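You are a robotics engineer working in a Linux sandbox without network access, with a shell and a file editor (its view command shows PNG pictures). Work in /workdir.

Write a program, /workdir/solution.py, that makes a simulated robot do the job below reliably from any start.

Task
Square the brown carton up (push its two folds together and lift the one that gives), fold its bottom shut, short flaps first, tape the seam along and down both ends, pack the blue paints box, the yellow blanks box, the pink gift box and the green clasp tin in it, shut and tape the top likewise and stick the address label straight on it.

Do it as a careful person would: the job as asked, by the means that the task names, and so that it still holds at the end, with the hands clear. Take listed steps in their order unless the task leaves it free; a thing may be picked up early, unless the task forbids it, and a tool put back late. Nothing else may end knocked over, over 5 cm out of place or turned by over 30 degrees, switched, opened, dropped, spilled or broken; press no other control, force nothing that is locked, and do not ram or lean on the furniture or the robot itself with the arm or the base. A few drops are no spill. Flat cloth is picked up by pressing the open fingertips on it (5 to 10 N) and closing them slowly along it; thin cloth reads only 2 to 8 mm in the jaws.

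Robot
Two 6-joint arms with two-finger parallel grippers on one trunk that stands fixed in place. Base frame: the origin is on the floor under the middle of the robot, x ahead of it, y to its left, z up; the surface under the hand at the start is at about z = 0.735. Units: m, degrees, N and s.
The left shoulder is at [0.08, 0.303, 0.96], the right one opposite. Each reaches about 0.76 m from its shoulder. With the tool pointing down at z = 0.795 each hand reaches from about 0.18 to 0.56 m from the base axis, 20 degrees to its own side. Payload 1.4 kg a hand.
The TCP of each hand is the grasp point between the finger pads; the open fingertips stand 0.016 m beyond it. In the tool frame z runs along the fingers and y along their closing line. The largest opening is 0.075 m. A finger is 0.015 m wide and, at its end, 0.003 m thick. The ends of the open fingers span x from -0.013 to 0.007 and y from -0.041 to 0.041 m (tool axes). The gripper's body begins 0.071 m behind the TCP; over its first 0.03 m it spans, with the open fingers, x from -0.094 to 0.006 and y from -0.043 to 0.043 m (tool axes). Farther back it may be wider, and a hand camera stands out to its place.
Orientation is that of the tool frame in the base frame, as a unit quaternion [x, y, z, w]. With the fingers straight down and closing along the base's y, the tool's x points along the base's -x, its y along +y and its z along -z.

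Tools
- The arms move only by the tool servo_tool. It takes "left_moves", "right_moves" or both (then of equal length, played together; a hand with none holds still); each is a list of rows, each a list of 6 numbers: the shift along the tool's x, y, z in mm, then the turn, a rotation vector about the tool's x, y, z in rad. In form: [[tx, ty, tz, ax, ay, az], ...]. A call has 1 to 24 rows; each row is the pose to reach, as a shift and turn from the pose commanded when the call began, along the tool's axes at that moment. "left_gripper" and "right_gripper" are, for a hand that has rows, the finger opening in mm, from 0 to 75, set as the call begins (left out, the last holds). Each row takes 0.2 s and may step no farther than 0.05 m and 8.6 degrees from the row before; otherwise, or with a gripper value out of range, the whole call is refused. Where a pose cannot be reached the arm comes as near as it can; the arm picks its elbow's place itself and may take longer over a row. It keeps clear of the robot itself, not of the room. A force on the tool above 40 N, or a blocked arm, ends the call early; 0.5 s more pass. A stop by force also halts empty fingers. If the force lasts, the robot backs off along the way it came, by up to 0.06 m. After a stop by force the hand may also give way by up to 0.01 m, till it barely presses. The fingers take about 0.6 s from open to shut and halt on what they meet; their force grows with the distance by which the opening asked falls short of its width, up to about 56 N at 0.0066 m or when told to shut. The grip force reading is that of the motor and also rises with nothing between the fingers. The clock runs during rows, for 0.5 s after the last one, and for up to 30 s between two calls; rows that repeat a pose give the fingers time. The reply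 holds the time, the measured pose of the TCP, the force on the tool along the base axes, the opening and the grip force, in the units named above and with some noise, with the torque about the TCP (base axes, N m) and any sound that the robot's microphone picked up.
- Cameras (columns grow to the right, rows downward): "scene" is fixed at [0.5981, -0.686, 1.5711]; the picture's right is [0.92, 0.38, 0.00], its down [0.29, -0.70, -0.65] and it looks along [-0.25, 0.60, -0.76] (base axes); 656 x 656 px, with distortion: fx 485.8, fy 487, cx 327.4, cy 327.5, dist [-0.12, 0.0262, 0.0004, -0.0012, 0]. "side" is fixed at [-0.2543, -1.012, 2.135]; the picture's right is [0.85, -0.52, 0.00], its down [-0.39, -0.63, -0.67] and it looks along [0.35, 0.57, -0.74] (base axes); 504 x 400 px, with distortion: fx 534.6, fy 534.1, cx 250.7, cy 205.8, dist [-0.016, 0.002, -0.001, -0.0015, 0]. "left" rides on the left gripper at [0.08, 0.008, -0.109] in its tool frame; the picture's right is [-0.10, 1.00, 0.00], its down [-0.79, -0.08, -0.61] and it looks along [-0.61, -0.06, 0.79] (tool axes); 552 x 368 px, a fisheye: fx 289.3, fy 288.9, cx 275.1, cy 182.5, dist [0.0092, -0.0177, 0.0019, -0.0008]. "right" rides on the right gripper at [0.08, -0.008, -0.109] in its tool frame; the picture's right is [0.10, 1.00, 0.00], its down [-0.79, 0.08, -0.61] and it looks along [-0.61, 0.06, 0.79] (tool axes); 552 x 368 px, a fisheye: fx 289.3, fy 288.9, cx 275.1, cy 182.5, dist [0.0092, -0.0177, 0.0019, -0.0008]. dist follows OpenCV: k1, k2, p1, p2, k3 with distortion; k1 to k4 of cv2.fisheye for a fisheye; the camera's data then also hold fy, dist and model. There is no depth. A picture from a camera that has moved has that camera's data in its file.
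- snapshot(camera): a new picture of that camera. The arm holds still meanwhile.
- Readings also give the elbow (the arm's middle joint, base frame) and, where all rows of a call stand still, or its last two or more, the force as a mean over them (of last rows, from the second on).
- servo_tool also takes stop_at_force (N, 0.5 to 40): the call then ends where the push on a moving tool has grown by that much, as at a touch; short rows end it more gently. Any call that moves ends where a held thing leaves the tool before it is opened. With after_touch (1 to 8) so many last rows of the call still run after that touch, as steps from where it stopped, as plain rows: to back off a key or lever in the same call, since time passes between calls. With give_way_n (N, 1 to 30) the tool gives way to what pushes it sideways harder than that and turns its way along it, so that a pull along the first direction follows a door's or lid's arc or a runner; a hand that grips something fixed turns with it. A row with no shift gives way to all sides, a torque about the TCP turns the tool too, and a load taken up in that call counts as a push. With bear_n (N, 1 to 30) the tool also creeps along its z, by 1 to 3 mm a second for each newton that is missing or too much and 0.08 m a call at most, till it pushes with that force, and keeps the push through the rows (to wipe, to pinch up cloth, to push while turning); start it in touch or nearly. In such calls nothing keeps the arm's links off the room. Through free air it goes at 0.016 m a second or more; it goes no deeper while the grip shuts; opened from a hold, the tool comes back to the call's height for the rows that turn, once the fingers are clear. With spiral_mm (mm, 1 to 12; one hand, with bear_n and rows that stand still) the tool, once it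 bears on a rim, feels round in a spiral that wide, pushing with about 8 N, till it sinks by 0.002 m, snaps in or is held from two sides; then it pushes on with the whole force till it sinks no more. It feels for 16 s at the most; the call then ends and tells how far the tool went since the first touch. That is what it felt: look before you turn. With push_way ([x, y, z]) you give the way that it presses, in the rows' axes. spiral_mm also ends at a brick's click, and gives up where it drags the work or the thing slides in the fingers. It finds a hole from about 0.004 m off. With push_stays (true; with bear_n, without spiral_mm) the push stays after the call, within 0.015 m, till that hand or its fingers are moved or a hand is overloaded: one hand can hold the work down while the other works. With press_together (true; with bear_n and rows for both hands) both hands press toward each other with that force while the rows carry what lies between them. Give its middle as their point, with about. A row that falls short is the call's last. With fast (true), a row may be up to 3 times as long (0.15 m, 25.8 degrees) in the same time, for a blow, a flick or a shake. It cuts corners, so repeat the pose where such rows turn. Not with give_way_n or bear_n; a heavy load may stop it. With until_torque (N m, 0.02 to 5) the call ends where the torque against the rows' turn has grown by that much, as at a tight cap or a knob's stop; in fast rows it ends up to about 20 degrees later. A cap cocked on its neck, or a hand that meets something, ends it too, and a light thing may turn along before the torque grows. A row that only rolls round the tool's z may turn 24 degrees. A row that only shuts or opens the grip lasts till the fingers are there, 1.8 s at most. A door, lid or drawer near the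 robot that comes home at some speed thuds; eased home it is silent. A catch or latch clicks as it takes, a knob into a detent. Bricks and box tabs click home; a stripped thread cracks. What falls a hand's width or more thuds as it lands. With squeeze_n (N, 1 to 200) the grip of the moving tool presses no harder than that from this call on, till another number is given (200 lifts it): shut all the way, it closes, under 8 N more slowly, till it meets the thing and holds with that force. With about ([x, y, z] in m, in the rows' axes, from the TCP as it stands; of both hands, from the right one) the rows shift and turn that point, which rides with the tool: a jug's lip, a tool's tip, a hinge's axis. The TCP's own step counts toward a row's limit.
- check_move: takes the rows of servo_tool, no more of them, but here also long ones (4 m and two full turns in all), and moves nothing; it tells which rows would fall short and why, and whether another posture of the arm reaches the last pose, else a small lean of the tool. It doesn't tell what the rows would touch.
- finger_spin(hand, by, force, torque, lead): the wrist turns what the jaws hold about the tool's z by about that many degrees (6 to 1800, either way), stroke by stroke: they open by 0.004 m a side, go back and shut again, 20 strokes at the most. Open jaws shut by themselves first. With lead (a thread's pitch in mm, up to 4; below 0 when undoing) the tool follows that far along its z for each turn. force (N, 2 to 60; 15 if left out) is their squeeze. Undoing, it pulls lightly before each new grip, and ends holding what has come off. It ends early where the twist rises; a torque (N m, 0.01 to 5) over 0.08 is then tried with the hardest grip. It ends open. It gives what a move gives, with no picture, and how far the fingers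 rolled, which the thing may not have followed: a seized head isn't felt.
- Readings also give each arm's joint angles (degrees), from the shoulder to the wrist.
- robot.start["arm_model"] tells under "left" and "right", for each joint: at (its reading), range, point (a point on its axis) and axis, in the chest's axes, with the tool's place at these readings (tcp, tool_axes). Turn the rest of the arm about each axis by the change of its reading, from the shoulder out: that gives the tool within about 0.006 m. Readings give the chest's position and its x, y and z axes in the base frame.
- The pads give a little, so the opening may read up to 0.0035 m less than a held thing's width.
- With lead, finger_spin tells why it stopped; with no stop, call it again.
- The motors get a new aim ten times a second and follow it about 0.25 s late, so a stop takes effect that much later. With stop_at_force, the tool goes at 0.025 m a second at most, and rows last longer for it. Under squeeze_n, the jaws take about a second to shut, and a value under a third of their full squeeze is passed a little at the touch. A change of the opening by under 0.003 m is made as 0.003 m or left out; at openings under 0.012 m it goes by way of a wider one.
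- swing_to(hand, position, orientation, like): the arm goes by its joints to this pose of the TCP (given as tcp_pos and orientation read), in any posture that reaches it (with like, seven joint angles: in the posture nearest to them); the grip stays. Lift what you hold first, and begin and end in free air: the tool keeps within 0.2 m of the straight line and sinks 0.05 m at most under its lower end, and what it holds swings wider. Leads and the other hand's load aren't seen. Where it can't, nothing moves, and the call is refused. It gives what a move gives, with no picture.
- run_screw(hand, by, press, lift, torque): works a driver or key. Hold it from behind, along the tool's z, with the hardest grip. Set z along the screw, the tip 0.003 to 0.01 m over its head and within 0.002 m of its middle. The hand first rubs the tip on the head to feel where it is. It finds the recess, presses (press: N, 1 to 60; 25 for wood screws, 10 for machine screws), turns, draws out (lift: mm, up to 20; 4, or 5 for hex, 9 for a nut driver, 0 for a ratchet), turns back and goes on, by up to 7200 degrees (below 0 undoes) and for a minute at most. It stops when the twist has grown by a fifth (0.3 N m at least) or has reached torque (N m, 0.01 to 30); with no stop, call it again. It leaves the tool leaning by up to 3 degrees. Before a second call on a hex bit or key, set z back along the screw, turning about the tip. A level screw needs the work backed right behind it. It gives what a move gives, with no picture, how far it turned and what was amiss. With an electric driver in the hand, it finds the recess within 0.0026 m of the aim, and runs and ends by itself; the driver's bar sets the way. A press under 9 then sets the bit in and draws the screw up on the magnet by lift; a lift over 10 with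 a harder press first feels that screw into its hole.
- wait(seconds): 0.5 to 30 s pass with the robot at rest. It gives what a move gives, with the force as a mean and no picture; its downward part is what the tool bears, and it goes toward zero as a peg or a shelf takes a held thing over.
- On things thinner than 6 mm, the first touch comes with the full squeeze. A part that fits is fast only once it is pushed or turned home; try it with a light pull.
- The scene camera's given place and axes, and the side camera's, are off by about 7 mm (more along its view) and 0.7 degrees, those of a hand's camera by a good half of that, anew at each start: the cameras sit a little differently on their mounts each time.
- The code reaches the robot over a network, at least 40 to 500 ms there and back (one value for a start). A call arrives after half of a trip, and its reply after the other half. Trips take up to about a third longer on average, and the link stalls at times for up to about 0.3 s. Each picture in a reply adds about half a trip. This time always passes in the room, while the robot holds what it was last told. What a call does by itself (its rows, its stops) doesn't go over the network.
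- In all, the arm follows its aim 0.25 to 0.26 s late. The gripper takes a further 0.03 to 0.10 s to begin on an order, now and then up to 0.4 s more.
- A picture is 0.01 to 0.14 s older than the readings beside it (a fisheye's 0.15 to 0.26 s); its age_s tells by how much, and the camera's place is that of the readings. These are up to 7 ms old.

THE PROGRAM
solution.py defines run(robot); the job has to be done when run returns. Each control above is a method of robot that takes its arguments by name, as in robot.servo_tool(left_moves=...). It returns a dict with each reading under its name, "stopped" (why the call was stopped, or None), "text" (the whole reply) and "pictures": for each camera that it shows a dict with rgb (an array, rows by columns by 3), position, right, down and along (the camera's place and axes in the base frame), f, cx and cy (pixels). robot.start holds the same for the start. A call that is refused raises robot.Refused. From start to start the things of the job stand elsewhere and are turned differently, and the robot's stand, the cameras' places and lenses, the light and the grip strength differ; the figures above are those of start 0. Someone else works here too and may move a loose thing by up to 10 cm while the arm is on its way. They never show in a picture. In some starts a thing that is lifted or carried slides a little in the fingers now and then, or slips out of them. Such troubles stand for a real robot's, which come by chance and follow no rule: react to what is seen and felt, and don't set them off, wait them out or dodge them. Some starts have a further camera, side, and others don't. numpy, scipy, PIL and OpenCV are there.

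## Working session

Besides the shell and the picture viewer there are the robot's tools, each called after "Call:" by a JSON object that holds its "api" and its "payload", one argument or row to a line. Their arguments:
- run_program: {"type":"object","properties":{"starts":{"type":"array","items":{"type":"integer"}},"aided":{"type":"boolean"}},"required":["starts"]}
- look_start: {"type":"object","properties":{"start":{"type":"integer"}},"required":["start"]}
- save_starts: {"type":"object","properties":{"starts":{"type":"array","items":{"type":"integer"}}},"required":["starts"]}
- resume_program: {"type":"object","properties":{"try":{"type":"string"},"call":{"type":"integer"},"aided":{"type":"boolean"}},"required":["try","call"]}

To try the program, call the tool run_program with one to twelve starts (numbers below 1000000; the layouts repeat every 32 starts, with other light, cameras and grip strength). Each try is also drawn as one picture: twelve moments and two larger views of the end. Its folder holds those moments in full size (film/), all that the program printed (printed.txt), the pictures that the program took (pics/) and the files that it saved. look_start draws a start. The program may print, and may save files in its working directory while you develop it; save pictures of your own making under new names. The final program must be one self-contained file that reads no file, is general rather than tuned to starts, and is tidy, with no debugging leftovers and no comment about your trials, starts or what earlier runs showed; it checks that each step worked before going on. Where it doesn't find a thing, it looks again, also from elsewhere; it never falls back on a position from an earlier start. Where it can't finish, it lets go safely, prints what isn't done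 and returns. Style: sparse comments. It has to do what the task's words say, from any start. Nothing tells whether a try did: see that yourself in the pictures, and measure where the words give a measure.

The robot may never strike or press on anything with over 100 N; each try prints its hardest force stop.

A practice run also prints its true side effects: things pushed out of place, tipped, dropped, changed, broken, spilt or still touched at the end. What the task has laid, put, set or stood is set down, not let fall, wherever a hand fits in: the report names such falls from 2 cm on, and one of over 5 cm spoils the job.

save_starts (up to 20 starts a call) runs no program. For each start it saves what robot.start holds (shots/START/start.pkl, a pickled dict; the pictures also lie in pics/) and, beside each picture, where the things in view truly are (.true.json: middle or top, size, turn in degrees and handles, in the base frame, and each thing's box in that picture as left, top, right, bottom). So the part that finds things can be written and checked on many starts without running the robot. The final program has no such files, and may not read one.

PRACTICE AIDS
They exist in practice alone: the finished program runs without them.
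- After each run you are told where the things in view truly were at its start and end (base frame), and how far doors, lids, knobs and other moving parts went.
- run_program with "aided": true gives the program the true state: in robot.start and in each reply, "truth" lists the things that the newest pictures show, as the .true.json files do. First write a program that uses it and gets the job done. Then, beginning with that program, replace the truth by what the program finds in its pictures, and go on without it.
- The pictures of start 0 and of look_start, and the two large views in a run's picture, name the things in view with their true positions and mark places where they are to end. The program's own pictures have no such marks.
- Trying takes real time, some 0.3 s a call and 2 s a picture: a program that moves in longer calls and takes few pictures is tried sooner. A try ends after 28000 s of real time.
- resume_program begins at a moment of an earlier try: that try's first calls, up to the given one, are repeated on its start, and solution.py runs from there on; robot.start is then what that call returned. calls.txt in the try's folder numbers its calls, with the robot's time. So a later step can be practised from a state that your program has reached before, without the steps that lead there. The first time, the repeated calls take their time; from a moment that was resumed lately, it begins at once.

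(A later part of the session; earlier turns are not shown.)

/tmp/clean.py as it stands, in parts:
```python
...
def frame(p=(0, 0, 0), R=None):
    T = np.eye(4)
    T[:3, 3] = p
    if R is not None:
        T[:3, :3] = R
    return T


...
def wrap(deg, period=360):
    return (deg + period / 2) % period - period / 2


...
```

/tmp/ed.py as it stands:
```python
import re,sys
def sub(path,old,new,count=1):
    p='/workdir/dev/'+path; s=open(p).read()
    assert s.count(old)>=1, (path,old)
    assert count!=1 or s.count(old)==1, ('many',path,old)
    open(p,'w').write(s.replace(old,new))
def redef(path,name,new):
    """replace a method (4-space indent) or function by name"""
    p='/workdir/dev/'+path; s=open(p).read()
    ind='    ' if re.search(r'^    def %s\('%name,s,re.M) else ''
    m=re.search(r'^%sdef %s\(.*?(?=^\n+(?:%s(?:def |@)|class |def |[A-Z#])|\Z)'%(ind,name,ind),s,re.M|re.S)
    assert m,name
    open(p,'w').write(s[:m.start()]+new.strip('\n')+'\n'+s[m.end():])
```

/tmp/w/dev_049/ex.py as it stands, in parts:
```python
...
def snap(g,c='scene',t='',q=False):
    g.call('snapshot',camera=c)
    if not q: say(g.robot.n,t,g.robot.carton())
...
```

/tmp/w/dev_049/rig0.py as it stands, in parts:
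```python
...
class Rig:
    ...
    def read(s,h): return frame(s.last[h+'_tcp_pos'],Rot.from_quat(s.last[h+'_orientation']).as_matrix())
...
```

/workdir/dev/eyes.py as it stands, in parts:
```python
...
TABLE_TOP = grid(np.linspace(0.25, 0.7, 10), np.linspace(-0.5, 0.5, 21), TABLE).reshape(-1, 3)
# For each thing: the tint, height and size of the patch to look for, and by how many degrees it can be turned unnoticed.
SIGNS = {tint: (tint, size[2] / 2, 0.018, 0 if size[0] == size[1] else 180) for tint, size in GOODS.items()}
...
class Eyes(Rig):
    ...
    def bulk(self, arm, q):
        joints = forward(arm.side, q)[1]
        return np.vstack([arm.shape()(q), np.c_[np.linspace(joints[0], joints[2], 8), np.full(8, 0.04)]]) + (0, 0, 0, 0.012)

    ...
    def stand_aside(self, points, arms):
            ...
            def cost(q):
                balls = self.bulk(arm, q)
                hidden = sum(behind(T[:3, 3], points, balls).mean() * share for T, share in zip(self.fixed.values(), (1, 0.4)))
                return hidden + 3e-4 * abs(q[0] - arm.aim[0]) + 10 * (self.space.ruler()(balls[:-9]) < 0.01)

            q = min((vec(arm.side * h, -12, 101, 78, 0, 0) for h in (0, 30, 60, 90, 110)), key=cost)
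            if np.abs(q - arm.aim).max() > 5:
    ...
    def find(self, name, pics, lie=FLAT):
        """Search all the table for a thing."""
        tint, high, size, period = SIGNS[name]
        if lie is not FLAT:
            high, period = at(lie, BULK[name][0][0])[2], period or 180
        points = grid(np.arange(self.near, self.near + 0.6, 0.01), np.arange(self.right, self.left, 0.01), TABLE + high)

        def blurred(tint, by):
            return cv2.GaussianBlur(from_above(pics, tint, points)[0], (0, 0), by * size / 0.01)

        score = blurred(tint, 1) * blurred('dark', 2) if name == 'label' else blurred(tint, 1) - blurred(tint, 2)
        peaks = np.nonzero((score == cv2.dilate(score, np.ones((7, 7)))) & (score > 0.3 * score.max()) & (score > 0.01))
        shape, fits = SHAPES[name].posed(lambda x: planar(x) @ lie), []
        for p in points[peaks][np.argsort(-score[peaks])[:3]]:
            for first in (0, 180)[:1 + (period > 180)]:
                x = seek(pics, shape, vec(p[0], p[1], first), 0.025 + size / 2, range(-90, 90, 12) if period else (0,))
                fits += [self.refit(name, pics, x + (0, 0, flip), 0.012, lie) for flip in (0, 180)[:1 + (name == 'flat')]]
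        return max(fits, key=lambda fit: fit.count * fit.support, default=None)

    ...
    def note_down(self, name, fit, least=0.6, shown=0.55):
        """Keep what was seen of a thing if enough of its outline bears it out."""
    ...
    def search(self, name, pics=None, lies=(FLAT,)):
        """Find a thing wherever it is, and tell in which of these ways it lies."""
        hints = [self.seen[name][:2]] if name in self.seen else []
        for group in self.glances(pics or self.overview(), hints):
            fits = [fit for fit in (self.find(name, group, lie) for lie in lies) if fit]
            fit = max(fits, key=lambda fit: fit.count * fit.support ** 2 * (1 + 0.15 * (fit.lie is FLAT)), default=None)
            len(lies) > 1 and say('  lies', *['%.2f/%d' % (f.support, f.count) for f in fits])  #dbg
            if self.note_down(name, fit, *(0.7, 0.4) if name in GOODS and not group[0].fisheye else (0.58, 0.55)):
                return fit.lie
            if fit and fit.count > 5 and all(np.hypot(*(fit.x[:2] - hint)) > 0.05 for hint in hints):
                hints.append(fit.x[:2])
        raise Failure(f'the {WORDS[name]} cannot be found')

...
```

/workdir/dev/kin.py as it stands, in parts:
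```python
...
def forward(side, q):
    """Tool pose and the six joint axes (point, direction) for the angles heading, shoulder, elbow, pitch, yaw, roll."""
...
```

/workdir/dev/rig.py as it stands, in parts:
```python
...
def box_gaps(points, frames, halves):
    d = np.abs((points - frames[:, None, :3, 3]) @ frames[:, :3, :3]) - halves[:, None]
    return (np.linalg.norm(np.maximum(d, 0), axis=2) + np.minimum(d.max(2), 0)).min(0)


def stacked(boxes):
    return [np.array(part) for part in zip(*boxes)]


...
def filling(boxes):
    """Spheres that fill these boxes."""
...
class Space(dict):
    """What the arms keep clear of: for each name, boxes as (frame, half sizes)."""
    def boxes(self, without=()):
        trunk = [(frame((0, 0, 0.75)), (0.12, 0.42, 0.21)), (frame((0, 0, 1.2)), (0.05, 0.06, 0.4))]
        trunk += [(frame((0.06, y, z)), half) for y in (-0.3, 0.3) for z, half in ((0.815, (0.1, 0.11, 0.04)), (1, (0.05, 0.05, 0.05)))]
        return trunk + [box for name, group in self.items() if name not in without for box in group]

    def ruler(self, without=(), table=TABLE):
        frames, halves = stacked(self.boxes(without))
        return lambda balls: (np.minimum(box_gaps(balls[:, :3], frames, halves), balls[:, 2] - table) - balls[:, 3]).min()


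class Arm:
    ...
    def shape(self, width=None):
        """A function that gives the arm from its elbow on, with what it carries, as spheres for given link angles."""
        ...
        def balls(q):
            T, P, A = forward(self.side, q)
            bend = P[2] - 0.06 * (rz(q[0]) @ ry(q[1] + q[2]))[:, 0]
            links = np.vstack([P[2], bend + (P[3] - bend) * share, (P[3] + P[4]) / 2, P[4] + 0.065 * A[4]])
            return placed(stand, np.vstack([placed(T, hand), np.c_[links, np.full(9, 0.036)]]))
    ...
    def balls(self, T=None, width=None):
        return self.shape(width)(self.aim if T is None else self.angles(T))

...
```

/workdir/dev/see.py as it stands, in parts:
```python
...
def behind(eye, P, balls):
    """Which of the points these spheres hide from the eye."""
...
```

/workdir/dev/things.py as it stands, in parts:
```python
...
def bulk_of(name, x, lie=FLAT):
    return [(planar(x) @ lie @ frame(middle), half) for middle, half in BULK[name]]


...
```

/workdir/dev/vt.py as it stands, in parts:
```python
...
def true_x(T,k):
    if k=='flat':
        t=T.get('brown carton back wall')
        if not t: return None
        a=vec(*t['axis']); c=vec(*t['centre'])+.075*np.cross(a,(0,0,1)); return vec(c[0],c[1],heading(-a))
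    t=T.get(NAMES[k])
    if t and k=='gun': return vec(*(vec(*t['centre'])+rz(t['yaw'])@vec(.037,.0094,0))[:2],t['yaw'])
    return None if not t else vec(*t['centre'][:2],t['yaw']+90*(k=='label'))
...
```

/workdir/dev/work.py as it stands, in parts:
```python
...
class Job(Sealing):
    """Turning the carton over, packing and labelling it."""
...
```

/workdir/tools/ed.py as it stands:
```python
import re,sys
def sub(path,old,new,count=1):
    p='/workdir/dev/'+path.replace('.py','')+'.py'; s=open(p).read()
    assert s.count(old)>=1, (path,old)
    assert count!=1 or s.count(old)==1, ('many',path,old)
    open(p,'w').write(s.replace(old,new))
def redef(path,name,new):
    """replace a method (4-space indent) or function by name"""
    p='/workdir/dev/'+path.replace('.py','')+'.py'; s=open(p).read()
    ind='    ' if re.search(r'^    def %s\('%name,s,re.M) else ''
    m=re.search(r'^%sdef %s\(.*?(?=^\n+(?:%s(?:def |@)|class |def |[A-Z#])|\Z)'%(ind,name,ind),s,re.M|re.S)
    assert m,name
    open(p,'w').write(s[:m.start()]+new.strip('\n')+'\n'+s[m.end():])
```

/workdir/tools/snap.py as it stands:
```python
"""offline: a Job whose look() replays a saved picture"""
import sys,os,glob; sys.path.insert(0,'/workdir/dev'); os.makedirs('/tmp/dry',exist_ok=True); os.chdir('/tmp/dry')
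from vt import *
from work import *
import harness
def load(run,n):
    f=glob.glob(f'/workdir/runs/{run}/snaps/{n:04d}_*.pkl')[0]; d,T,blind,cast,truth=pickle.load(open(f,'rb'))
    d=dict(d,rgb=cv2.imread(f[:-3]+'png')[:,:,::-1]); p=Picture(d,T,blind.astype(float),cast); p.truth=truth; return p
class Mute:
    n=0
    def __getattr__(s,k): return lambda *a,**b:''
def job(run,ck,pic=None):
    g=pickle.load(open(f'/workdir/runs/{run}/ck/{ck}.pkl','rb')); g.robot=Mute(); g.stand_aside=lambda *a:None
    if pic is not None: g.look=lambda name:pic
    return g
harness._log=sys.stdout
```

```bash
cd /workdir; head -40 runs/102_start251/log.txt | cut -c1-220; ls runs/102_start251/snaps | head -30; cat tools/dry.py | head -120; cat /tmp/all.txt; cat dev/vt.py
```

```text
##### finding the things 0
  not flat (array([0.492, 0.141, 5.095]), np.float64(0.44), 60, np.float64(0.67))
7 saw flat [  0.427   0.084 -83.509] 0.62/149 err [ -18.1   13.8 -179.8]
  sighting scene [  0.445   0.073 -81.499   0.006  -1.476   2.674] 0.71 88
  sighting side [  0.422   0.069 -81.986   0.001   0.969   1.051] 0.91 31
  sighting left [  0.429   0.081 -82.941  -0.01    1.423  -1.47 ] 0.59 155
  sighting left [  0.416   0.072 -84.946  -0.018   1.084   1.202] 0.58 152
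  sighting left [  0.445   0.075 -83.103  -0.004  -0.023  -0.135] 0.66 166
  sighting left [  0.434   0.078 -84.43   -0.007  -0.616   1.501] 0.73 193
  sighting left [  0.437   0.078 -81.867  -0.     -1.474  -0.176] 0.67 223
  sighting left [  0.429   0.066 -84.81   -0.007  -1.201  -0.504] 0.5 136
  sighting left [  0.428   0.067 -82.608   0.001   1.79   -1.146] 0.58 171
  sighting left [  0.415   0.079 -85.518  -0.01    0.967   0.487] 0.58 159
  sighting left [  0.435   0.081 -81.744   0.001   0.482  -0.479] 0.64 190
  sighting right [  0.447   0.081 -83.074   0.006   7.964   3.263] 0.57 158
  sighting right [  0.435   0.097 -80.883   0.014   8.055  -1.854] 0.55 153
  sighting right [  0.46    0.075 -83.34    0.001   6.62    1.272] 0.67 232
  sighting right [  0.441   0.095 -81.723   0.015   5.105   2.565] 0.73 190
  sighting right [  0.455   0.081 -81.863   0.015   7.478   1.91 ] 0.69 206
  sighting right [  0.43    0.096 -81.004   0.007   9.032   4.186] 0.56 148
  sighting right [  0.453   0.089 -81.569   0.005   5.998   2.766] 0.45 117
  sighting right [  0.421   0.095 -81.384   0.009   7.153   3.508] 0.59 147
  sighting right [  0.504   0.121 -75.51   -0.018   0.181   9.509] 0.49 112
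  not flat (array([0.492, 0.141, 5.045]), np.float64(0.44), 60, np.float64(0.67))
76 saw flat [  0.424   0.076 -83.368] 0.61/150 err [ -20.8    6.4 -179.7]
!! get_bearings () the carton was moved
Traceback (most recent call last):
  File "/workdir/dev/hands.py", line 29, in attempt
    return step(*args)
  File "/workdir/dev/eyes.py", line 278, in get_bearings
    raise Failure('the carton was moved')
rig.Failure: the carton was moved

  not flat (array([0.492, 0.141, 5.108]), np.float64(0.44), 60, np.float64(0.67))
85 saw flat [  0.425   0.075 -83.419] 0.59/145 err [ -19.9    5.7 -179.8]
  sighting scene [  0.443   0.072 -81.66    0.007  -1.129   2.559] 0.7 87
  sighting side [  0.423   0.07  -82.415  -0.      1.258   0.802] 0.91 31
  sighting left [  0.429   0.082 -83.031  -0.011   1.379  -1.621] 0.59 156
  sighting left [  0.418   0.073 -84.866  -0.018   0.902   1.304] 0.59 153
  sighting left [  0.444   0.075 -83.078  -0.005  -0.053  -0.099] 0.67 170
0002_scene.pkl
0002_scene.png
0003_side.pkl
0003_side.png
0004_scene.pkl
0004_scene.png
0007_left.pkl
0007_left.png
0008_scene.pkl
0008_scene.png
0009_side.pkl
0009_side.png
0012_left.pkl
0012_left.png
0015_left.pkl
0015_left.png
0019_left.pkl
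0019_left.png
0023_left.pkl
0023_left.png
0027_left.pkl
0027_left.png
0031_left.pkl
0031_left.png
0034_left.pkl
0034_left.png
0037_left.pkl
0037_left.png
0040_left.pkl
0040_left.png
"""kinematic dry run with ideal tracking and an oracle for the eyes: dry.py module Class 'statements' [layouts]"""
import sys,os,importlib; sys.path.insert(0,'/workdir/dev'); os.makedirs('/tmp/dry',exist_ok=True); os.chdir('/tmp/dry')
from vt import *
import harness,traceback
M=importlib.import_module(sys.argv[1]); globals().update({k:v for k,v in vars(M).items() if not k.startswith('__')})
NOISE=int(os.environ.get('NOISE',0)); RNG=np.random.default_rng(0)
LAY=pickle.load(open('/workdir/dev/layouts.pkl','rb'))
class Dry:
    class Refused(Exception): pass
    def __init__(s,n): s.start=start(n); s.n=0; s.rows=0; s.w={}; s.low={}
    def reading(s):
        r=dict(stopped=None,text='heard: rip, snap')
        for a in s.g.arms:
            q=a.aim-(a.link(a.aim,a.way)-a.aim); T=forward(a.side,q)[0]; n=a.name
            r.update({n+'_tcp_pos':T[:3,3],n+'_orientation':Rot.from_matrix(T[:3,:3]).as_quat(),n+'_joint angles':[-a.side*q[0],q[1],0,q[2],q[3],90+a.side*q[4],-a.side*q[5]],n+'_grip_width':s.w.get(n,.07),n+'_ft_force':(0,0,0)})
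        return r
    def servo_tool(s,**k):
        s.n+=1; s.rows+=2.5+max(len(k.get(n+'_moves',())) for n in ('left','right'))
        who='/'.join([x.name for x in traceback.extract_stack() if x.name not in ('<module>','attempt','send','play','move','travel','settle','bear','grip','servo_tool','call','<genexpr>','<listcomp>')][-1:])
        for a in s.g.arms:
            if a.name+'_gripper' in k: s.w[a.name]=max(k[a.name+'_gripper']/1000,s.g.expect)
            if a.name+'_moves' in k:
                b=a.balls(); fixed=[x for n in ('wall','board','label') for x in s.g.space[n]]
                for what,gap,lim in (('fixed',clearance(fixed,b),0.004),('trunk',clearance(Space().boxes(),b),-.012),('arm',arm_gap(b,s.g.other(a).balls()),-.01),('room',a.room(a.goal)/1000,-.001),('off',-max(getattr(a,'off',0),0)/1000,-.004)):
                    if gap<lim: key=f'{who}:{a.name[0]}:{what}'; s.low[key]=min(s.low.get(key,1),round(gap*1000)); os.environ.get('V') and what in os.environ['V'] and print('   ',key,round(gap*1000),a.aim.round(0),(lambda bx:(lambda d:(d.argmin()-len(b),b[d.argmin()]))(box_gaps(b[:,:3],*stacked(bx))-b[:,3]))(fixed if what=='fixed' else Space().boxes()))
        for a in s.g.arms: a.off=0
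        return s.reading()
    def wait(s,**k): return s.reading()
    def peek(s): return ''
    def gun(s,*a): return ''
class Oracle(getattr(M,sys.argv[2])):
    expect=.002
    def look(s,name): return None
    def overview(s): return [None]
    def refit(s,name,pics,x,shift): return x
    def note_down(s,name,x,*a): return True
    def search(s,*a): pass
    def check_on(s,*a): pass
    def withdraw(s,arms): s.robot.low['FAIL '+' '.join(traceback.format_exc().split('\n')[-2].split()[1:])+'@'+'/'.join(f.name for f in traceback.extract_tb(sys.exc_info()[2])[1:3])+':%d'%traceback.extract_tb(sys.exc_info()[2])[-2].lineno]=1
    def take(s,arm,name,hold):
        s.expect=M.GRIP_WIDTH[name]-.001
        try: super().take(arm,name,hold)
        finally: s.expect=.002
    def watch(s,shape,x,*a,**k): return np.array(x,float)
    def see_tube(s):
        x=np.r_[s.seen['flat'],0,M.OPEN]; s.space['flat']=carton_bulk(tube(x),OPEN,OPEN); s.stand_aside(filling(s.space['flat'])[:,:3],s.arms); return x
    def __getattr__(s,n): raise AttributeError(n)
exec(open('/workdir/tools/oracle_more.py').read())
for n in map(int,sys.argv[4:]) if sys.argv[4:] else range(32):
    d=Dry(n); g=d.g=Oracle(d); seen,space,g.near,g.right,g.left=LAY[n]; g.seen=dict(seen); g.space.update(space); t=time.time(); err=''
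    RNG.bit_generator.state=np.random.default_rng(n+100*NOISE).bit_generator.state
    for a in g.arms: a.error=(M.ERROR_MEAN+M.ERROR_SPREAD*RNG.normal(size=25)*.8)*(NOISE>0); a.aim=vec(0,-12,101,78,0,0); a.off=0
    for a in g.arms: a.note(d.reading()); a.rebase()
    try: exec(sys.argv[3])
    except Exception: err=traceback.format_exc()[-(700 if sys.argv[4:] else 0):] if sys.argv[4:] else 'EXC '+traceback.format_exc().split('\n')[-2]+'@'+'/'.join(f.name for f in traceback.extract_tb(sys.exc_info()[2])[2:5])
    print(n,'%ds/%ds'%(d.rows*.2,time.time()-t),*[f'{k}={v}' for k,v in d.low.items()],err,flush=True)
g.space.pop("unknown",0)
for w,f in g.steps()[1:]: f()
"""offline vision helpers"""
from eyes import *
from dbg import start,truth,canvas,dots,mont,text,line
import pickle,time
np.set_printoptions(precision=3,suppress=True,linewidth=200)
def blind(st,own=None,cal=None):
    out=[]
    for n,s in (('left',1),('right',-1)):
        a=Arm(n,s,st)
        if n==own: out.append(placed(a.read,hand_balls(a.width)[:30])+(0,0,0,.002)); continue
        P=forward(s,a.aim)[1]
        out+= [a.shape()(a.aim)+(0,0,0,.018),np.c_[np.linspace(P[0],P[2],8),np.full(8,.05)]]
    out.append(np.c_[grid((-.04,.05),np.linspace(-.36,.36,13),.92).reshape(-1,3),np.full(26,.075)]); out.append(np.array([(0,0,z,.05) for z in np.arange(1,1.7,.05)]))
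    return np.vstack(out)
def pic(st,c): return Picture(st['pictures'][c],View(st['pictures'][c]).T,blind(st,c))
def show(p,shape,x,im=None,s=2,col=None):
    im=canvas(p,s) if im is None else im
    e=Outline(p,shape,x)
    if len(e.P):
        off,ok=e.measure(2.5)
        dots(im,e.uv[ok],col or (0,255,0),s); dots(im,e.uv[~ok],(0,0,255),s)
    return im
def crop(im,p,P,r,s=2):
    u,v=(p.pixel(np.array(P,float))*s).astype(int); r=int(r*s)
    return cv2.getRectSubPix(im,(2*r,2*r),(float(u),float(v)))
NAMES={'blue':'blue paints box','yellow':'yellow blanks box','pink':'pink gift box','green':'green clasp tin','gun':'red tape gun','label':'address label'}
def true_x(T,k):
    if k=='flat':
        t=T.get('brown carton back wall')
        if not t: return None
        a=vec(*t['axis']); c=vec(*t['centre'])+.075*np.cross(a,(0,0,1)); return vec(c[0],c[1],heading(-a))
    t=T.get(NAMES[k])
    if t and k=='gun': return vec(*(vec(*t['centre'])+rz(t['yaw'])@vec(.037,.0094,0))[:2],t['yaw'])
    return None if not t else vec(*t['centre'][:2],t['yaw']+90*(k=='label'))
def true_pic(st,c,T):
    p=pic(st,c); faces=[]
    for k in ('blue','yellow','pink','green','flat','label'):
        x=true_x(T,k)
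        if x is not None:
            S=SHAPES[k]; n=1 if k=='label' else 99
            faces+=list(zip(S.tints[:n],S.corners(x)[:n]))
    S=Shape(faces); M=frame((.45,.1,TABLE))
    D=lambda x:M@frame((x[0],x[1],x[3]),rz(x[2])@rx(x[4])@ry(x[5]))@inv(M)
    S=S.posed(D); x=seek([p],S,np.zeros(6),.04,(-1.5,0,1.5)); f=Fit([p],S,x,(.03,.03,2,.015,1,1),(8,6,4,3,2.5,2.5))
    p.T=inv(D(f.x))@p.T; p.fit=f
    return p
```

```bash
cd /workdir; cat > /tmp/a1.py <<'E'
exec(open('/workdir/tools/snap.py').read())
ps=[load('102_start251',2),load('102_start251',3)]
print([p.T[:3,3] for p in ps])
x=vec(.445,.07,96)
P=filling(bulk_of('flat',x))[:,:3]
st=start(27); 
class D:
    start=st
g=Job(D())
for arm in g.arms:
  for h in (-60,-30,0,30,60,90,110,130):
    q=vec(arm.side*h,-12,101,78,0,0); b=g.bulk(arm,q)
    print(arm.name,h,[round(behind(p.T[:3,3],TABLE_TOP,b).mean(),2) for p in ps],[round(behind(p.T[:3,3],P,b).mean(),2) for p in ps],round(g.space.ruler()(b[:-9]),3))
cv2.imwrite('/tmp/a1.png',np.hstack([cv2.resize(p.rgb[:,:,::-1],(656,int(p.h*656/p.w)))[:520] for p in ps]))
E
python3 /tmp/a1.py; head -3 runs/102_start251/trace.txt
```

```text
[array([-0.215, -0.686,  1.805]), array([-0.715, -1.247,  2.312])]
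left -60 [np.float64(0.06), np.float64(0.05)] [np.float64(0.0), np.float64(0.0)] 0.051
left -30 [np.float64(0.02), np.float64(0.02)] [np.float64(0.0), np.float64(0.0)] 0.06
left 0 [np.float64(0.0), np.float64(0.0)] [np.float64(0.0), np.float64(0.0)] 0.068
left 30 [np.float64(0.0), np.float64(0.0)] [np.float64(0.0), np.float64(0.0)] 0.06
left 60 [np.float64(0.0), np.float64(0.0)] [np.float64(0.0), np.float64(0.0)] 0.06
left 90 [np.float64(0.0), np.float64(0.0)] [np.float64(0.0), np.float64(0.0)] 0.068
left 110 [np.float64(0.0), np.float64(0.0)] [np.float64(0.0), np.float64(0.0)] 0.064
left 130 [np.float64(0.0), np.float64(0.0)] [np.float64(0.0), np.float64(0.0)] 0.053
right -60 [np.float64(0.28), np.float64(0.26)] [np.float64(0.48), np.float64(0.47)] 0.051
right -30 [np.float64(0.29), np.float64(0.26)] [np.float64(0.91), np.float64(0.71)] 0.06
right 0 [np.float64(0.37), np.float64(0.3)] [np.float64(0.97), np.float64(0.84)] 0.068
right 30 [np.float64(0.41), np.float64(0.37)] [np.float64(0.83), np.float64(0.77)] 0.06
right 60 [np.float64(0.48), np.float64(0.41)] [np.float64(0.65), np.float64(0.81)] 0.06
right 90 [np.float64(0.35), np.float64(0.36)] [np.float64(0.53), np.float64(0.75)] 0.068
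right 110 [np.float64(0.19), np.float64(0.24)] [np.float64(0.48), np.float64(0.6)] 0.064
right 130 [np.float64(0.14), np.float64(0.14)] [np.float64(0.47), np.float64(0.47)] 0.053
1 1 get_bearings/stand_aside/travel l 19 ok q [  0. -12. 101.  78.   0.   0.] dq [ 0.2 -0.  -0.1  0.1 -0.2  0.1] push [0. 0. 0.] P [ 0.1 -0.1 -0.5] F [2.8 1.  2.6] lag 8 w 0.0749
1 1 get_bearings/stand_aside/travel r 19 ok q [-110.  -12.  101.   78.    0.    0.] dq [ 0.  -0.4 -0.2  0.3  0.4 -0.2] push [0. 0. 0.] P [-0.4 -0.2 -1.8] F [-0.6 -1.6  2.2] lag 8 w 0.0749
5 5 glances/peer/travel l 10 ok q [-21.  36.  70.  74.   0.  -1.] dq [-0.3 -0.   0.7 -0.7 -0.6 -0.4] push [0. 0. 0.] P [0.3 0.9 2.3] F [-5.4  2.8 -1. ] lag 8 w 0.0749
```

View /tmp/a1.png

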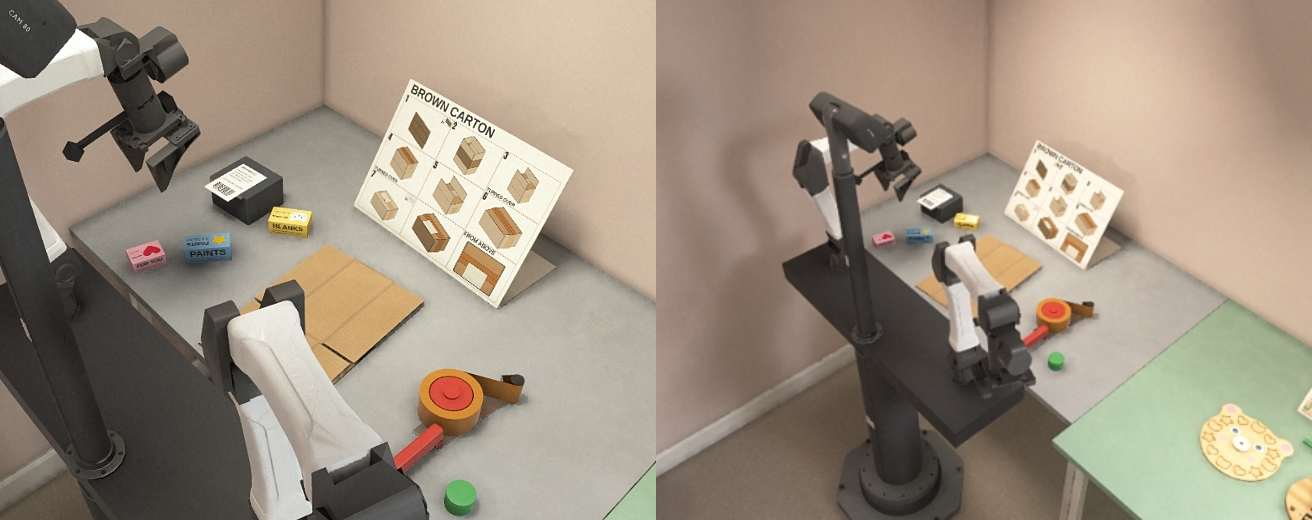

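```bash
cd /workdir; ls shots | wc -l; cat > /tmp/a2.py <<'E'
exec(open('/workdir/tools/snap.py').read())
class D:
    start=start(27)
g=Job(D()); arm=g.R
g.space['wall']=[(frame((0.5,0.8,1)),(1,0.1,1))]
P=filling(bulk_of('flat',vec(.43,0,0))+bulk_of('flat',vec(.43,0,90)))[:,:3]
old=[vec(-h,-12,101,78,0,0) for h in (0,30,60,90,110)]
new=[vec(-h,25,65,84,0,0) for h in (90,110)]
for q in new: print(forward(-1,q)[0][:3,3], g.space.ruler()(g.bulk(arm,q)[:-9]))
seen=set()
for f in sorted(glob.glob('/workdir/shots/*/start.pkl'),key=lambda f:int(f.split('/')[-2])):
    st=pickle.load(open(f,'rb')); e=np.array(st['pictures']['scene']['position'])
    a=[behind(e,P,g.bulk(arm,q)).mean() for q in old]; b=[behind(e,P,g.bulk(arm,q)).mean() for q in new]
    if min(a)>0.03: print(f.split('/')[-2],e.round(2),round(min(a),2),np.round(b,2))
E
python3 /tmp/a2.py | head -60; grep -n "stand_aside" dev/seal.py
```

```text
69
[ 0.06  -0.658  1.016] 0.12209991385666748
[-0.062 -0.636  1.016] 0.11844053453313831
102 [-0.52 -0.64  1.57] 0.57 [0.23 0.26]
270:            self.stand_aside(at(B, TOP * UP)[None], [L])
354:        self.stand_aside(filling(self.space['carton'])[:, :3], self.arms)
```

```bash
cd /workdir; cp -r dev old/dev10; cat > /tmp/e1.py <<'E'
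exec(open('tools/ed.py').read())
sub('eyes','''return hidden + 3e-4 * abs(q[0] - arm.aim[0]) + 10 * (self.space.ruler()(balls[:-9]) < 0.01)

            q = min((vec(arm.side * h, -12, 101, 78, 0, 0) for h in (0, 30, 60, 90, 110)), key=cost)''',
'''return hidden + 3e-4 * abs(q[0] - arm.aim[0]) + 0.002 * q[1] + 10 * (self.space.ruler()(balls[:-9]) < 0.01)

            q = min((vec(arm.side * h, *bends, 0, 0) for h, *bends in ASIDE), key=cost)''')
sub('eyes','''# For each thing: the tint''','''ASIDE = [(h, -12, 101, 78) for h in (0, 30, 60, 90, 110)] + [(h, 25, 66, 80) for h in (90, 110)]
# For each thing: the tint''')
sub('eyes',"0.025 + size / 2, range(-90","max(0.025 + size / 2, 1.3 * size), range(-90")
sub('eyes','''            if self.note_down(name, fit, *(0.7, 0.4) if name in GOODS and not group[0].fisheye else (0.58, 0.55)):
''','''            bars = [(0.7, 0.4)] if name in GOODS and not group[0].fisheye else [(0.58, 0.55), (0.8, 0.4)]
            if any(self.note_down(name, fit, *bar) for bar in bars):
''')
E
python3 /tmp/e1.py; cat > /tmp/a3.py <<'E'
exec(open('/workdir/tools/snap.py').read())
import time
class D:
    start=start(27)
g=Job(D())
for d in sorted(glob.glob('/workdir/runs/*_start*/snaps/0002_scene.pkl'))[-60:]:
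    run=d.split('/')[-3]; p=load(run,2)
    if not p.truth: continue
    x=true_x({t['name']:t for t in p.truth},'flat')
    if x is None: continue
    t=time.time(); f=g.find('flat',[p])
    print(run,p.T[:3,3].round(1),((f.x-x)[:2]*1000).round(),round(wrap((f.x-x)[2])),round(f.support,2),round(f.shown,2),round(time.time()-t,1))
E
OMP_NUM_THREADS=1 python3 /tmp/a3.py | head -70
```

```text
058_start12 [ 0.5 -0.7  1.5] [-4. -0.] 0 0.99 0.99 0.5
058_start29 [0.8 0.6 1.5] [  6. -14.] 1 0.8 1.0 0.4
058_start4 [ 0.3 -0.5  1.7] [ 9. -5.] -1 1.0 0.99 0.5
059_start44 [ 0.7 -0.8  1.9] [-16.  -7.] 1 1.0 0.99 0.5
059_start58 [ 0.8 -0.6  1.6] [ 1. 15.] -1 0.97 0.99 0.5
061_start58 [ 0.8 -0.6  1.6] [ 1. 15.] -1 0.97 0.99 0.5
065_start64 [ 0.8 -0.4  1.7] [ 21. -19.] 0 0.91 0.99 0.4
065_start76 [ 0.5 -0.7  1.6] [-1.  2.] -1 0.97 0.99 0.5
068_start76 [ 0.5 -0.7  1.6] [-1.  2.] -1 0.97 0.99 0.5
075_start210 [0.  0.3 1.7] [ 9. -1.] 0 0.96 0.99 0.4
102_start249 [-0.1 -0.4  1.7] [-3. -3.] 0 0.84 0.89 0.5
102_start251 [-0.2 -0.7  1.8] [-3.  8.] 0 0.93 0.51 0.4
```

```bash
cd /workdir; grep -n "body\|out of reach" runs/102_start249/log.txt | cut -c1-420 | head -8; grep -l "robot's body" runs/*/log.txt | head -20; grep -n "take" runs/102_start249/trace.txt | tail -22 | cut -c1-200
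```

```text
199:  [447] servo_tool None ["left hand out of reach, approached as far as the arm can: row 1 (row 1: the arm would meet the robot's body; short by 0.009 m and 0.0 degrees)"]
200:  [448] servo_tool None ["left hand out of reach, approached as far as the arm can: row 1 (row 1: the arm would meet the robot's body; short by 0.016 m and 0.0 degrees)"]
201:  [449] servo_tool None ["left hand out of reach, approached as far as the arm can: row 1 (row 1: the arm would meet the robot's body; short by 0.019 m and 0.0 degrees)"]
216:  [450] servo_tool None ["left hand out of reach, approached as far as the arm can: row 1 (row 1: the arm would meet the robot's body; short by 0.01 m and 0.0 degrees)"]
217:  [451] servo_tool None ["left hand out of reach, approached as far as the arm can: row 1 (row 1: the arm would meet the robot's body; short by 0.005 m and 0.0 degrees)"]
219:  [464] servo_tool None ["left hand out of reach, approached as far as the arm can: row 1 (row 1: the arm would meet the robot's body; short by 0.006 m and 1.0 degrees)"]
220:  [465] servo_tool None ["left hand out of reach, approached as far as the arm can: row 1 (row 1: the arm would meet the robot's body; short by 0.02 m and 1.0 degrees)"]
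221:  [466] servo_tool None ["left hand out of reach, approached as far as the arm can: row 1 (row 1: the arm would meet the robot's body; short by 0.032 m and 1.0 degrees)"]
runs/046_start10/log.txt
runs/055_start10/log.txt
runs/065_start76/log.txt
runs/067_start0/log.txt
runs/082_start139/log.txt
runs/089_start43/log.txt
runs/102_start249/log.txt
480:462 462 fetch/take/settle l 1 ok q [ 44.   6. 144.   1.   5.  -9.] dq [ 0.3  0.2  0.   0.4 -0.2  0.1] push [0. 0. 0.] P [ 0.1 -0.4  1.1] F [ 0.7 -0.4  1.6] lag 5 w 0.0689
481:463 463 fetch/take/settle l 2 ok q [ 44.   6. 144.   1.   5.  -9.] dq [ 0.2 -0.1  0.   0.1 -0.2  0.1] push [0. 0. 0.] P [ 0.2 -0.1 -0.1] F [1.8 3.5 0. ] lag 5 w 0.0689
485:475 475 fetch/take/travel l 2 ok q [ 44.   1. 141.   9.   5.  -9.] dq [ 0.2  0.   0.1  1.1  0.4 -0.1] push [0. 0. 0.] P [ 1.   0.3 -0.4] F [-0.2 -1.   0.2] lag 15 w 0.0689
486:476 476 fetch/take/settle l 1 ok q [ 44.   1. 141.   9.   5.  -9.] dq [0.2 0.  0.1 0.1 0.4 0. ] push [0. 0. 0.] P [ 0.4 -0.4  0.4] F [-1.6 -3.   0.1] lag 11 w 0.0689
487:478 478 fetch/take/move l 2 ok q [ 44.   6. 144.   1.   5.  -9.] dq [ 0.3 -0.3  0.3  1.4  0.3  0.1] push [0. 0. 0.] P [ 1.5  0.7 -1.7] F [-0.3  0.1  2.1] lag 6 w 0.0689
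488:479 479 fetch/take/settle l 1 ok q [ 44.   6. 144.   1.   5.  -9.] dq [ 0.3 -0.3  0.3  0.1  0.3  0.1] push [0. 0. 0.] P [ 0.7 -0.2 -0.4] F [0.8 0.4 1.9] lag 6 w 0.0689
489:480 480 fetch/take/settle l 2 ok q [ 44.   6. 144.   1.   5.  -9.] dq [-0.1  0.3  0.2  0.1  0.4  0.1] push [0. 0. 0.] P [ 0.1 -0.1  0.3] F [-2.8 -2.2  1. ] lag 11 w 0.0689
490:481 483 fetch/take/move l 3 ok q [ 44.  14. 147. -10.   5.  -9.] dq [-0.2 -6.4 -2.2  8.2  0.4  0.1] push [0. 0. 0.] P [ 13.7  17.1 -44.8] F [-1.1 -0.6  2.5] lag 26 w 0.0689
494:492 492 fetch/take/travel l 1 ok q [ 44.   1. 141.   9.   5.  -9.] dq [ 0.3  0.4 -0.1  0.1  0.1 -0.1] push [0. 0. 0.] P [-0.1 -0.8  1.8] F [-3.2 -3.1 -0.2] lag 11 w 0.0689
495:493 493 fetch/take/settle l 1 ok q [ 44.   1. 141.   9.   5.  -9.] dq [ 0.3  0.4 -0.1  0.1 -0.   0. ] push [0. 0. 0.] P [-0.1 -0.8  1.8] F [-2.3 -2.9  0.5] lag 10 w 0.0689
496:495 495 fetch/take/move l 2 ok q [ 44.   6. 144.   1.   5.  -9.] dq [ 0.2  0.1 -0.2  1.6  0.1 -0. ] push [0. 0. 0.] P [ 1.2  0.8 -1.3] F [ 0.9 -0.1  1.9] lag 5 w 0.0689
497:496 496 fetch/take/settle l 1 ok q [ 44.   6. 144.   1.   5.  -9.] dq [ 0.2  0.1 -0.1  0.3  0.1  0.1] push [0. 0. 0.] P [ 0.3 -0.2  0.2] F [-0.2 -0.6  2.2] lag 7 w 0.0689
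498:497 499 fetch/take/move l 3 ok q [ 44.  14. 147. -10.   5.  -9.] dq [ 0.3 -6.8 -2.4  9.4  0.1  0.1] push [0. 0. 0.] P [ 14.8  17.7 -47.6] F [0.5 0.4 1.9] lag 26 w 0.0689
505:508 508 move_gun/take/travel r 16 ok q [-7. 64. 41. 76.  0. 87.] dq [ 0.3  0.3  1.  -0.6  0.3 -1.3] push [0. 0. 0.] P [-0.2 -0.8  3.2] F [-8.5  1.8 -1.3] lag 9 w 0.0459
506:509 509 move_gun/take/settle r 1 ok q [-7. 64. 41. 76.  0. 87.] dq [ 0.4  0.3  0.7 -0.6  0.3 -0.1] push [0. 0. 0.] P [-0.4 -0.9  2.7] F [-7.   0.7  0. ] lag 7 w 0.0459
507:510 510 move_gun/take/settle r 2 ok q [-7. 64. 41. 76.  0. 87.] dq [ 0.1  0.1 -1.   0.1  0.3  0.1] push [0. 0. 0.] P [-0.  -0.2 -0.9] F [ 0.   0.6 -2.4] lag 24 w 0.0459
508:512 512 move_gun/take/move r 2 ok q [-7. 64. 47. 70.  0. 87.] dq [ 0.2 -0.6  0.6  0.5  0.3  0.5] push [0. 0. 0.] P [ 0.3 -0.5  0.6] F [ 5.2 -0.9  0.2] lag 6 w 0.0459
509:513 513 move_gun/take/settle r 1 ok q [-7. 64. 47. 70.  0. 87.] dq [ 0.1 -0.6  0.7 -0.5  0.3  0.5] push [0. 0. 0.] P [-0.3 -0.3  1.1] F [ 4.1 -0.6 -0.3] lag 5 w 0.0459
510:514 514 move_gun/take/move r 3 ok q [-7. 66. 51. 64.  0. 87.] dq [0.  0.1 0.1 0.3 0.3 0.4] push [0. 0. 0.] P [ 0.1 -0.2  0.2] F [1.  0.2 1.4] lag 17 w 0.0459
511:515 515 move_gun/take/move r 2 ok q [-7. 68. 52. 61.  0. 87.] dq [ 0.   0.1 -0.   0.4  0.3  0.3] push [0. 0. 0.] P [ 0.2 -0.2 -0.3] F [0.9 0.2 0.9] lag 18 w 0.0459
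512:516 516 move_gun/take/grip r 4 ok q [-7. 68. 52. 61.  0. 87.] dq [ 0.   0.2 -0.  -0.   0.3 -0.1] push [0. 0. 0.] P [-0.  -0.2  0. ] F [-1.5  1.1  3.1] lag 18 w 0.0218
513:517 517 move_gun/take/move r 4 ok q [-7. 63. 43. 74.  0. 87.] dq [ 0.2 -0.1 -0.4  0.6  0.1  0.1] push [0. 0. 0.] P [ 0.2 -0.7 -0.7] F [ 2.1  0.1 -3. ] lag 5 w 0.0218
```

```bash
cd /workdir; for r in 046_start10 055_start10 065_start76 067_start0 082_start139 089_start43; do echo $r; grep "robot's body" runs/$r/log.txt | cut -c1-200 | head -2; n=$(grep -m1 "robot's body" runs/$r/log.txt | sed 's/.*\[\([0-9]*\)\] servo.*/\1/'); [ -f runs/$r/trace.txt ] && awk -v n=$n '$1<=n && $2>=n' runs/$r/trace.txt | cut -c1-150 | head -2; done; cat > /tmp/a4.py <<'E'
exec(open('/workdir/tools/snap.py').read())
g=job('102_start249',436); L=g.L
print(L.error[:6],L.error[14:19]); e=L.error.copy(); 
for q in (vec(44,6,144,1,5,-9),vec(44,7.5,144.7,-1.5,5,-9),vec(44,14,147,-10,5,-9)):
    b=L.shape(0.069)(q); d=box_gaps(b[:,:3],*stacked(Space().boxes()))-b[:,3]
    print(q); 
    for i in np.argsort(d)[:4]: print('   ',i-len(b),b[i],d[i].round(3))
E
python3 /tmp/a4.py
```

```text
046_start10
  [246] servo_tool None ["left hand out of reach, approached as far as the arm can: row 8 (row 8: the arm would meet the robot's body; short by 0.014 m and 3.0 degrees)"]
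055_start10
  [453] servo_tool None ["right hand out of reach, approached as far as the arm can: row 1 (row 1: the arm would meet the robot's body; short by 0.005 m and 1.0 degrees)"]
453 453 quarter/move l 1 STOP q [-15.  48.  77.  32. -32.  20.] dq [ 0.4 -0.2  0.3  0.3 -0.4  0.9] push [0. 0. 0.] P [ 0.  -0.1 -0.5] F [-6.1  0.8  0.
453 453 quarter/move r 1 STOP q [ 55.  10. 139.  12. -38.  87.] dq [-0.1  1.7 -1.9  1.2 -0.5  1.4] push [0. 0. 0.] P [ 0.1  0.  -0.4] F [ 1.9  2.6 -1.
065_start76
  [515] servo_tool None ["left hand out of reach, approached as far as the arm can: row 2 (row 2: the arm would meet the robot's body; short by 0.003 m and 0.0 degrees)"]
  [517] servo_tool None ["left hand out of reach, approached as far as the arm can: row 1 (row 1: the arm would meet the robot's body; short by 0.006 m and 0.0 degrees)"]
515 515 fetch/take/move l 2 ok q [ 10. -11. 160.   2.  -0.   0.] dq [-0.3 -1.2 -0.4  2.7  0.1 -0.4] push [0. 0. 0.] P [ 4.3  1.1 -7.8] F [ 1.3 -1.7  1
067_start0
10 -35 130 elbow 170.0 pitch -5.0 gap 0.014 -11 , 24 (row 23: the arm would meet the robot's body
10 -12 130 elbow 172.0 pitch -30.0 gap 0.029 -2  (row 24: the arm would meet the robot's body
082_start139
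  [142] servo_tool None ["right hand out of reach, approached as far as the arm can: row 3 (row 3: the arm would meet the robot's body; short by 0.009 m and 0.0 degrees)"]
  [143] servo_tool None ["right hand out of reach, approached as far as the arm can: row 1 (row 1: the arm would meet the robot's body; short by 0.017 m and 0.0 degrees)"]
142 143 attempt/drag_flat/move l 4 ok q [-36.  28. 128.   8.  -6. -39.] dq [-0.1  0.  -0.5  1.   0.3 -0. ] push [0. 0. 0.] P [ 0.4 -0.6 -1.5] F [0.4 1
142 143 attempt/drag_flat/move r 4 ok q [ 17.  12. 152.   2.  12.  20.] dq [-0.  -5.7 -1.6  7.4  0.3  0.2] push [0. 0. 0.] P [  5.2   6.9 -21.8] F [ 0
089_start43
  [202] servo_tool None ["right hand out of reach, approached as far as the arm can: row 4 (row 4: the arm would meet the robot's body; short by 0.014 m and 0.0 degrees)"]
  [203] servo_tool None ["right hand out of reach, approached as far as the arm can: row 1 (row 1: the arm would meet the robot's body; short by 0.01 m and 1.0 degrees)"]
202 202 attempt/drag_flat/move l 4 ok q [-37.  26. 131.   6.  -6. -39.] dq [-0.2 -0.  -0.5  1.6  0.1 -0. ] push [0. 0. 0.] P [ 0.8 -0.7 -1.9] F [-0.4 
202 202 attempt/drag_flat/move r 4 ok q [ 16.  14. 149.   3.  12.  18.] dq [-0.1 -3.7 -1.2  5.   0.2  0.2] push [0. 0. 0.] P [  3.    4.1 -13. ] F [ 0
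[ 0.073  0.493  0.235 -1.352 -0.175 -1.252] [-3.986  1.23   1.097  0.142 -0.45 ]
[ 44.   6. 144.   1.   5.  -9.]
    -12 [0.191 0.41  0.87  0.022] 0.013
    -11 [0.209 0.434 0.899 0.015] 0.055
    -10 [0.222 0.453 0.918 0.015] 0.083
    -5 [0.179 0.421 1.128 0.036] 0.09
[ 44.    7.5 144.7  -1.5   5.   -9. ]
    -12 [0.192 0.41  0.862 0.022] 0.011
    -11 [0.209 0.434 0.891 0.015] 0.051
    -10 [0.223 0.454 0.91  0.015] 0.079
    -5 [0.181 0.423 1.122 0.036] 0.089
[ 44.  14. 147. -10.   5.  -9.]
    -12 [0.19  0.409 0.834 0.022] 0.008
    -11 [0.208 0.433 0.862 0.015] 0.038
    -10 [0.221 0.452 0.881 0.015] 0.064
    -3 [0.214 0.454 1.007 0.036] 0.075Usage: awk [POSIX or GNU style options] -f progfile [--] file ...
Usage: awk [POSIX or GNU style options] [--] 'program' file ...
POSIX options:		GNU long options: (standard)
	-f progfile		--file=progfile
	-F fs			--field-separator=fs
	-v var=val		--assign=var=val
Short options:		GNU long options: (extensions)
	-b			--characters-as-bytes
	-c			--traditional
	-C			--copyright
	-d[file]		--dump-variables[=file]
	-D[file]		--debug[=file]
	-e 'program-text'	--source='program-text'
	-E file			--exec=file
	-g			--gen-pot
	-h			--help
	-i includefile		--include=includefile
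	-I			--trace
	-k			--csv
	-l library		--load=library
	-L[fatal|invalid|no-ext]	--lint[=fatal|invalid|no-ext]
	-M			--bignum
	-N			--use-lc-numeric
	-n			--non-decimal-data
	-o[file]		--pretty-print[=file]
	-O			--optimize
	-p[file]		--profile[=file]
	-P			--posix
	-r			--re-interval
	-s			--no-optimize
	-S			--sandbox
	-t			--lint-old
	-V			--version

To report bugs, use the `gawkbug' program.
For full instructions, see the node `Bugs' in `gawk.info'
which is section `Reporting Problems and Bugs' in the
printed version.  This same information may be found at
https://www.gnu.org/software/gawk/manual/html_node/Bugs.html.
PLEASE do NOT try to report bugs by posting in comp.lang.awk,
or by using a web forum such as Stack Overflow.

Source code for gawk formal releases may be obtained from
https://ftp.gnu.org/gnu/gawk/.

Source code for gawk beta releases may be obtained from
https://www.skeeve.com/gawk/.

Alpha and beta releases have a version number >= 60 or that end in a letter.

gawk is a pattern scanning and processing language.
By default it reads standard input and writes standard output.

Examples:
	awk '{ sum += $1 }; END { print sum }' file
	awk -F: '{ print $1 }' /etc/passwd
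```

```bash
cd /workdir; cat runs/067_start0/log.txt | cut -c1-120 | head -50; cat > /tmp/a4.py <<'E'
exec(open('/workdir/tools/snap.py').read())
g=job('102_start249',436)
for a in g.arms: a.error=a.error*0
for s,q in ((1,(44,7,144.4,0,5,-9)),(1,(10,-12.2,159.6,4.7,0,0)),(-1,(17,6.3,150.4,9.4,12,20)),(-1,(16,10.3,147.8,8,12,18)),(-1,(55,11.7,137.1,13.2,-38.5,88))):
    L=g.L if s>0 else g.R
    b=L.shape(0.069)(vec(*q)); d=box_gaps(b[:,:3],*stacked(Space().boxes()))-b[:,3]
    print(q); 
    for i in np.argsort(d)[:2]: print('   ',i-len(b),b[i],d[i].round(3))
E
python3 /tmp/a4.py
```

```text
10 -35 110 ok
10 -35 130 elbow 170.0 pitch -5.0 gap 0.014 -11 , 24 (row 23: the arm would meet the robot's body
10 -35 150 elbow 142.0 pitch 43.0 gap 0.009 -11 , 10, 11, 12, 13, 14, 15, 16, 17, 18, 19, 20, 21, 
10 -35 180 elbow 132.0 pitch 83.0 gap 0.000 -47 , 2, 3, 4, 5, 6, 7, 8, 9, 10, 11, 12, 13, 14, 15, 
10 -12 110 ok
10 -12 130 elbow 172.0 pitch -30.0 gap 0.029 -2  (row 24: the arm would meet the robot's body
10 -12 150 elbow 162.0 pitch 0.0 gap 0.007 -11 , 20, 21, 22, 23, 24 (row 19: the arm would meet t
10 -12 180 elbow 138.0 pitch 54.0 gap 0.016 -11 , 8, 9, 10, 11, 12, 13, 14, 15, 16, 17, 18, 19, 20
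10 10 110 ok
10 10 130 ok
10 10 150 elbow 160.0 pitch -20.0 gap 0.035 -11 , 19, 20, 21, 22, 23, 24 (row 18: the arm would me
10 10 180 elbow 156.0 pitch 14.0 gap -0.029 -11 , 17, 18, 19, 20, 21, 22, 23, 24 (row 16: the arm 
10 35 110 ok
10 35 130 ok
10 35 150 elbow 172.0 pitch -57.0 gap -0.018 -11  (row 24: the arm would meet the robot's body
10 35 180 elbow 142.0 pitch 3.0 gap 0.031 -11 , 10, 11, 12, 13, 14, 15, 16, 17, 18, 19, 20, 21, 
-30 -35 110 ok
-30 -35 130 elbow 170.0 pitch -5.0 gap 0.002 -11 , 24 (row 23: the arm would meet the robot's body
-30 -35 150 elbow 142.0 pitch 43.0 gap 0.007 -11 , 10, 11, 12, 13, 14, 15, 16, 17, 18, 19, 20, 21, 
-30 -35 180 elbow 132.0 pitch 83.0 gap -0.010 -49 , 2, 3, 4, 5, 6, 7, 8, 9, 10, 11, 12, 13, 14, 15, 
-30 -12 110 ok
-30 -12 130 elbow 168.0 pitch -26.0 gap 0.033 -11 , 23, 24 (row 22: the arm would meet the robot's b
-30 -12 150 elbow 162.0 pitch 0.0 gap -0.004 -11 , 20, 21, 22, 23, 24 (row 19: the arm would meet t
-30 -12 180 elbow 138.0 pitch 54.0 gap 0.015 -11 , 8, 9, 10, 11, 12, 13, 14, 15, 16, 17, 18, 19, 20
-30 10 110 ok
-30 10 130 elbow 172.0 pitch -52.0 gap 0.008 -2  (row 24: the arm would meet the robot's body
-30 10 150 elbow 156.0 pitch -16.0 gap 0.034 -11 , 17, 18, 19, 20, 21, 22, 23, 24 (row 16: the arm 
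-30 10 180 elbow 152.0 pitch 18.0 gap -0.022 -11 , 15, 16, 17, 18, 19, 20, 21, 22, 23, 24 (row 14: 
-30 35 110 ok
-30 35 130 ok
-30 35 150 elbow 170.0 pitch -55.0 gap -0.019 -11 , 24 (row 23: the arm would meet the robot's body
-30 35 180 elbow 138.0 pitch 7.0 gap 0.032 -11 , 8, 9, 10, 11, 12, 13, 14, 15, 16, 17, 18, 19, 20
60 -35 110 ok
60 -35 130 elbow 168.0 pitch -3.0 gap -0.031 -11 , 23, 24 (row 22: the arm would meet the robot's b
60 -35 150 elbow 142.0 pitch 43.0 gap 0.007 -11 , 10, 11, 12, 13, 14, 15, 16, 17, 18, 19, 20, 21, 
60 -35 180 elbow 132.0 pitch 83.0 gap -0.010 -47 , 2, 3, 4, 5, 6, 7, 8, 9, 10, 11, 12, 13, 14, 15, 
60 -12 110 ok
60 -12 130 elbow 160.0 pitch -18.0 gap 0.004 -11 , 19, 20, 21, 22, 23, 24 (row 18: the arm would me
60 -12 150 elbow 158.0 pitch 4.0 gap -0.031 -11 , 18, 19, 20, 21, 22, 23, 24 (row 17: the arm woul
60 -12 180 elbow 138.0 pitch 54.0 gap 0.015 -16 , 8, 9, 10, 11, 12, 13, 14, 15, 16, 17, 18, 19, 20
60 10 110 ok
60 10 130 elbow 164.0 pitch -44.0 gap -0.006 -2 , 21, 22, 23, 24 (row 20: the arm would meet the r
60 10 150 elbow 146.0 pitch -6.0 gap 0.016 -11 , 12, 13, 14, 15, 16, 17, 18, 19, 20, 21, 22, 23, 
60 10 180 elbow 148.0 pitch 22.0 gap -0.040 -11 , 13, 14, 15, 16, 17, 18, 19, 20, 21, 22, 23, 24 (
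60 35 110 ok
60 35 130 elbow 172.0 pitch -77.0 gap -0.039 -2  (row 24: the arm would meet the robot's body
60 35 150 elbow 164.0 pitch -49.0 gap -0.032 -11 , 21, 22, 23, 24 (row 20: the arm would meet the r
60 35 180 elbow 130.0 pitch 15.0 gap 0.009 -11 , 4, 5, 6, 7, 8, 9, 10, 11, 12, 13, 14, 15, 16, 17
real time 14
(44, 7, 144.4, 0, 5, -9)
    -12 [0.194 0.408 0.863 0.022] 0.013
    -11 [0.211 0.432 0.891 0.015] 0.052
(10, -12.2, 159.6, 4.7, 0, 0)
    -12 [0.15  0.316 0.873 0.022] -0.004
    -11 [0.18  0.321 0.9   0.015] 0.035
(17, 6.3, 150.4, 9.4, 12, 20)
    -12 [ 0.15  -0.216  0.88   0.022] 0.003
    -11 [ 0.188 -0.221  0.896  0.015] 0.035
(16, 10.3, 147.8, 8, 12, 18)
    -12 [ 0.165 -0.218  0.873  0.022] -0.004
    -11 [ 0.202 -0.222  0.889  0.015] 0.039
(55, 11.7, 137.1, 13.2, -38.5, 88)
    -12 [ 0.18  -0.009  0.854  0.022] 0.038
    -13 [ 0.196 -0.07   0.995  0.038] 0.045
```

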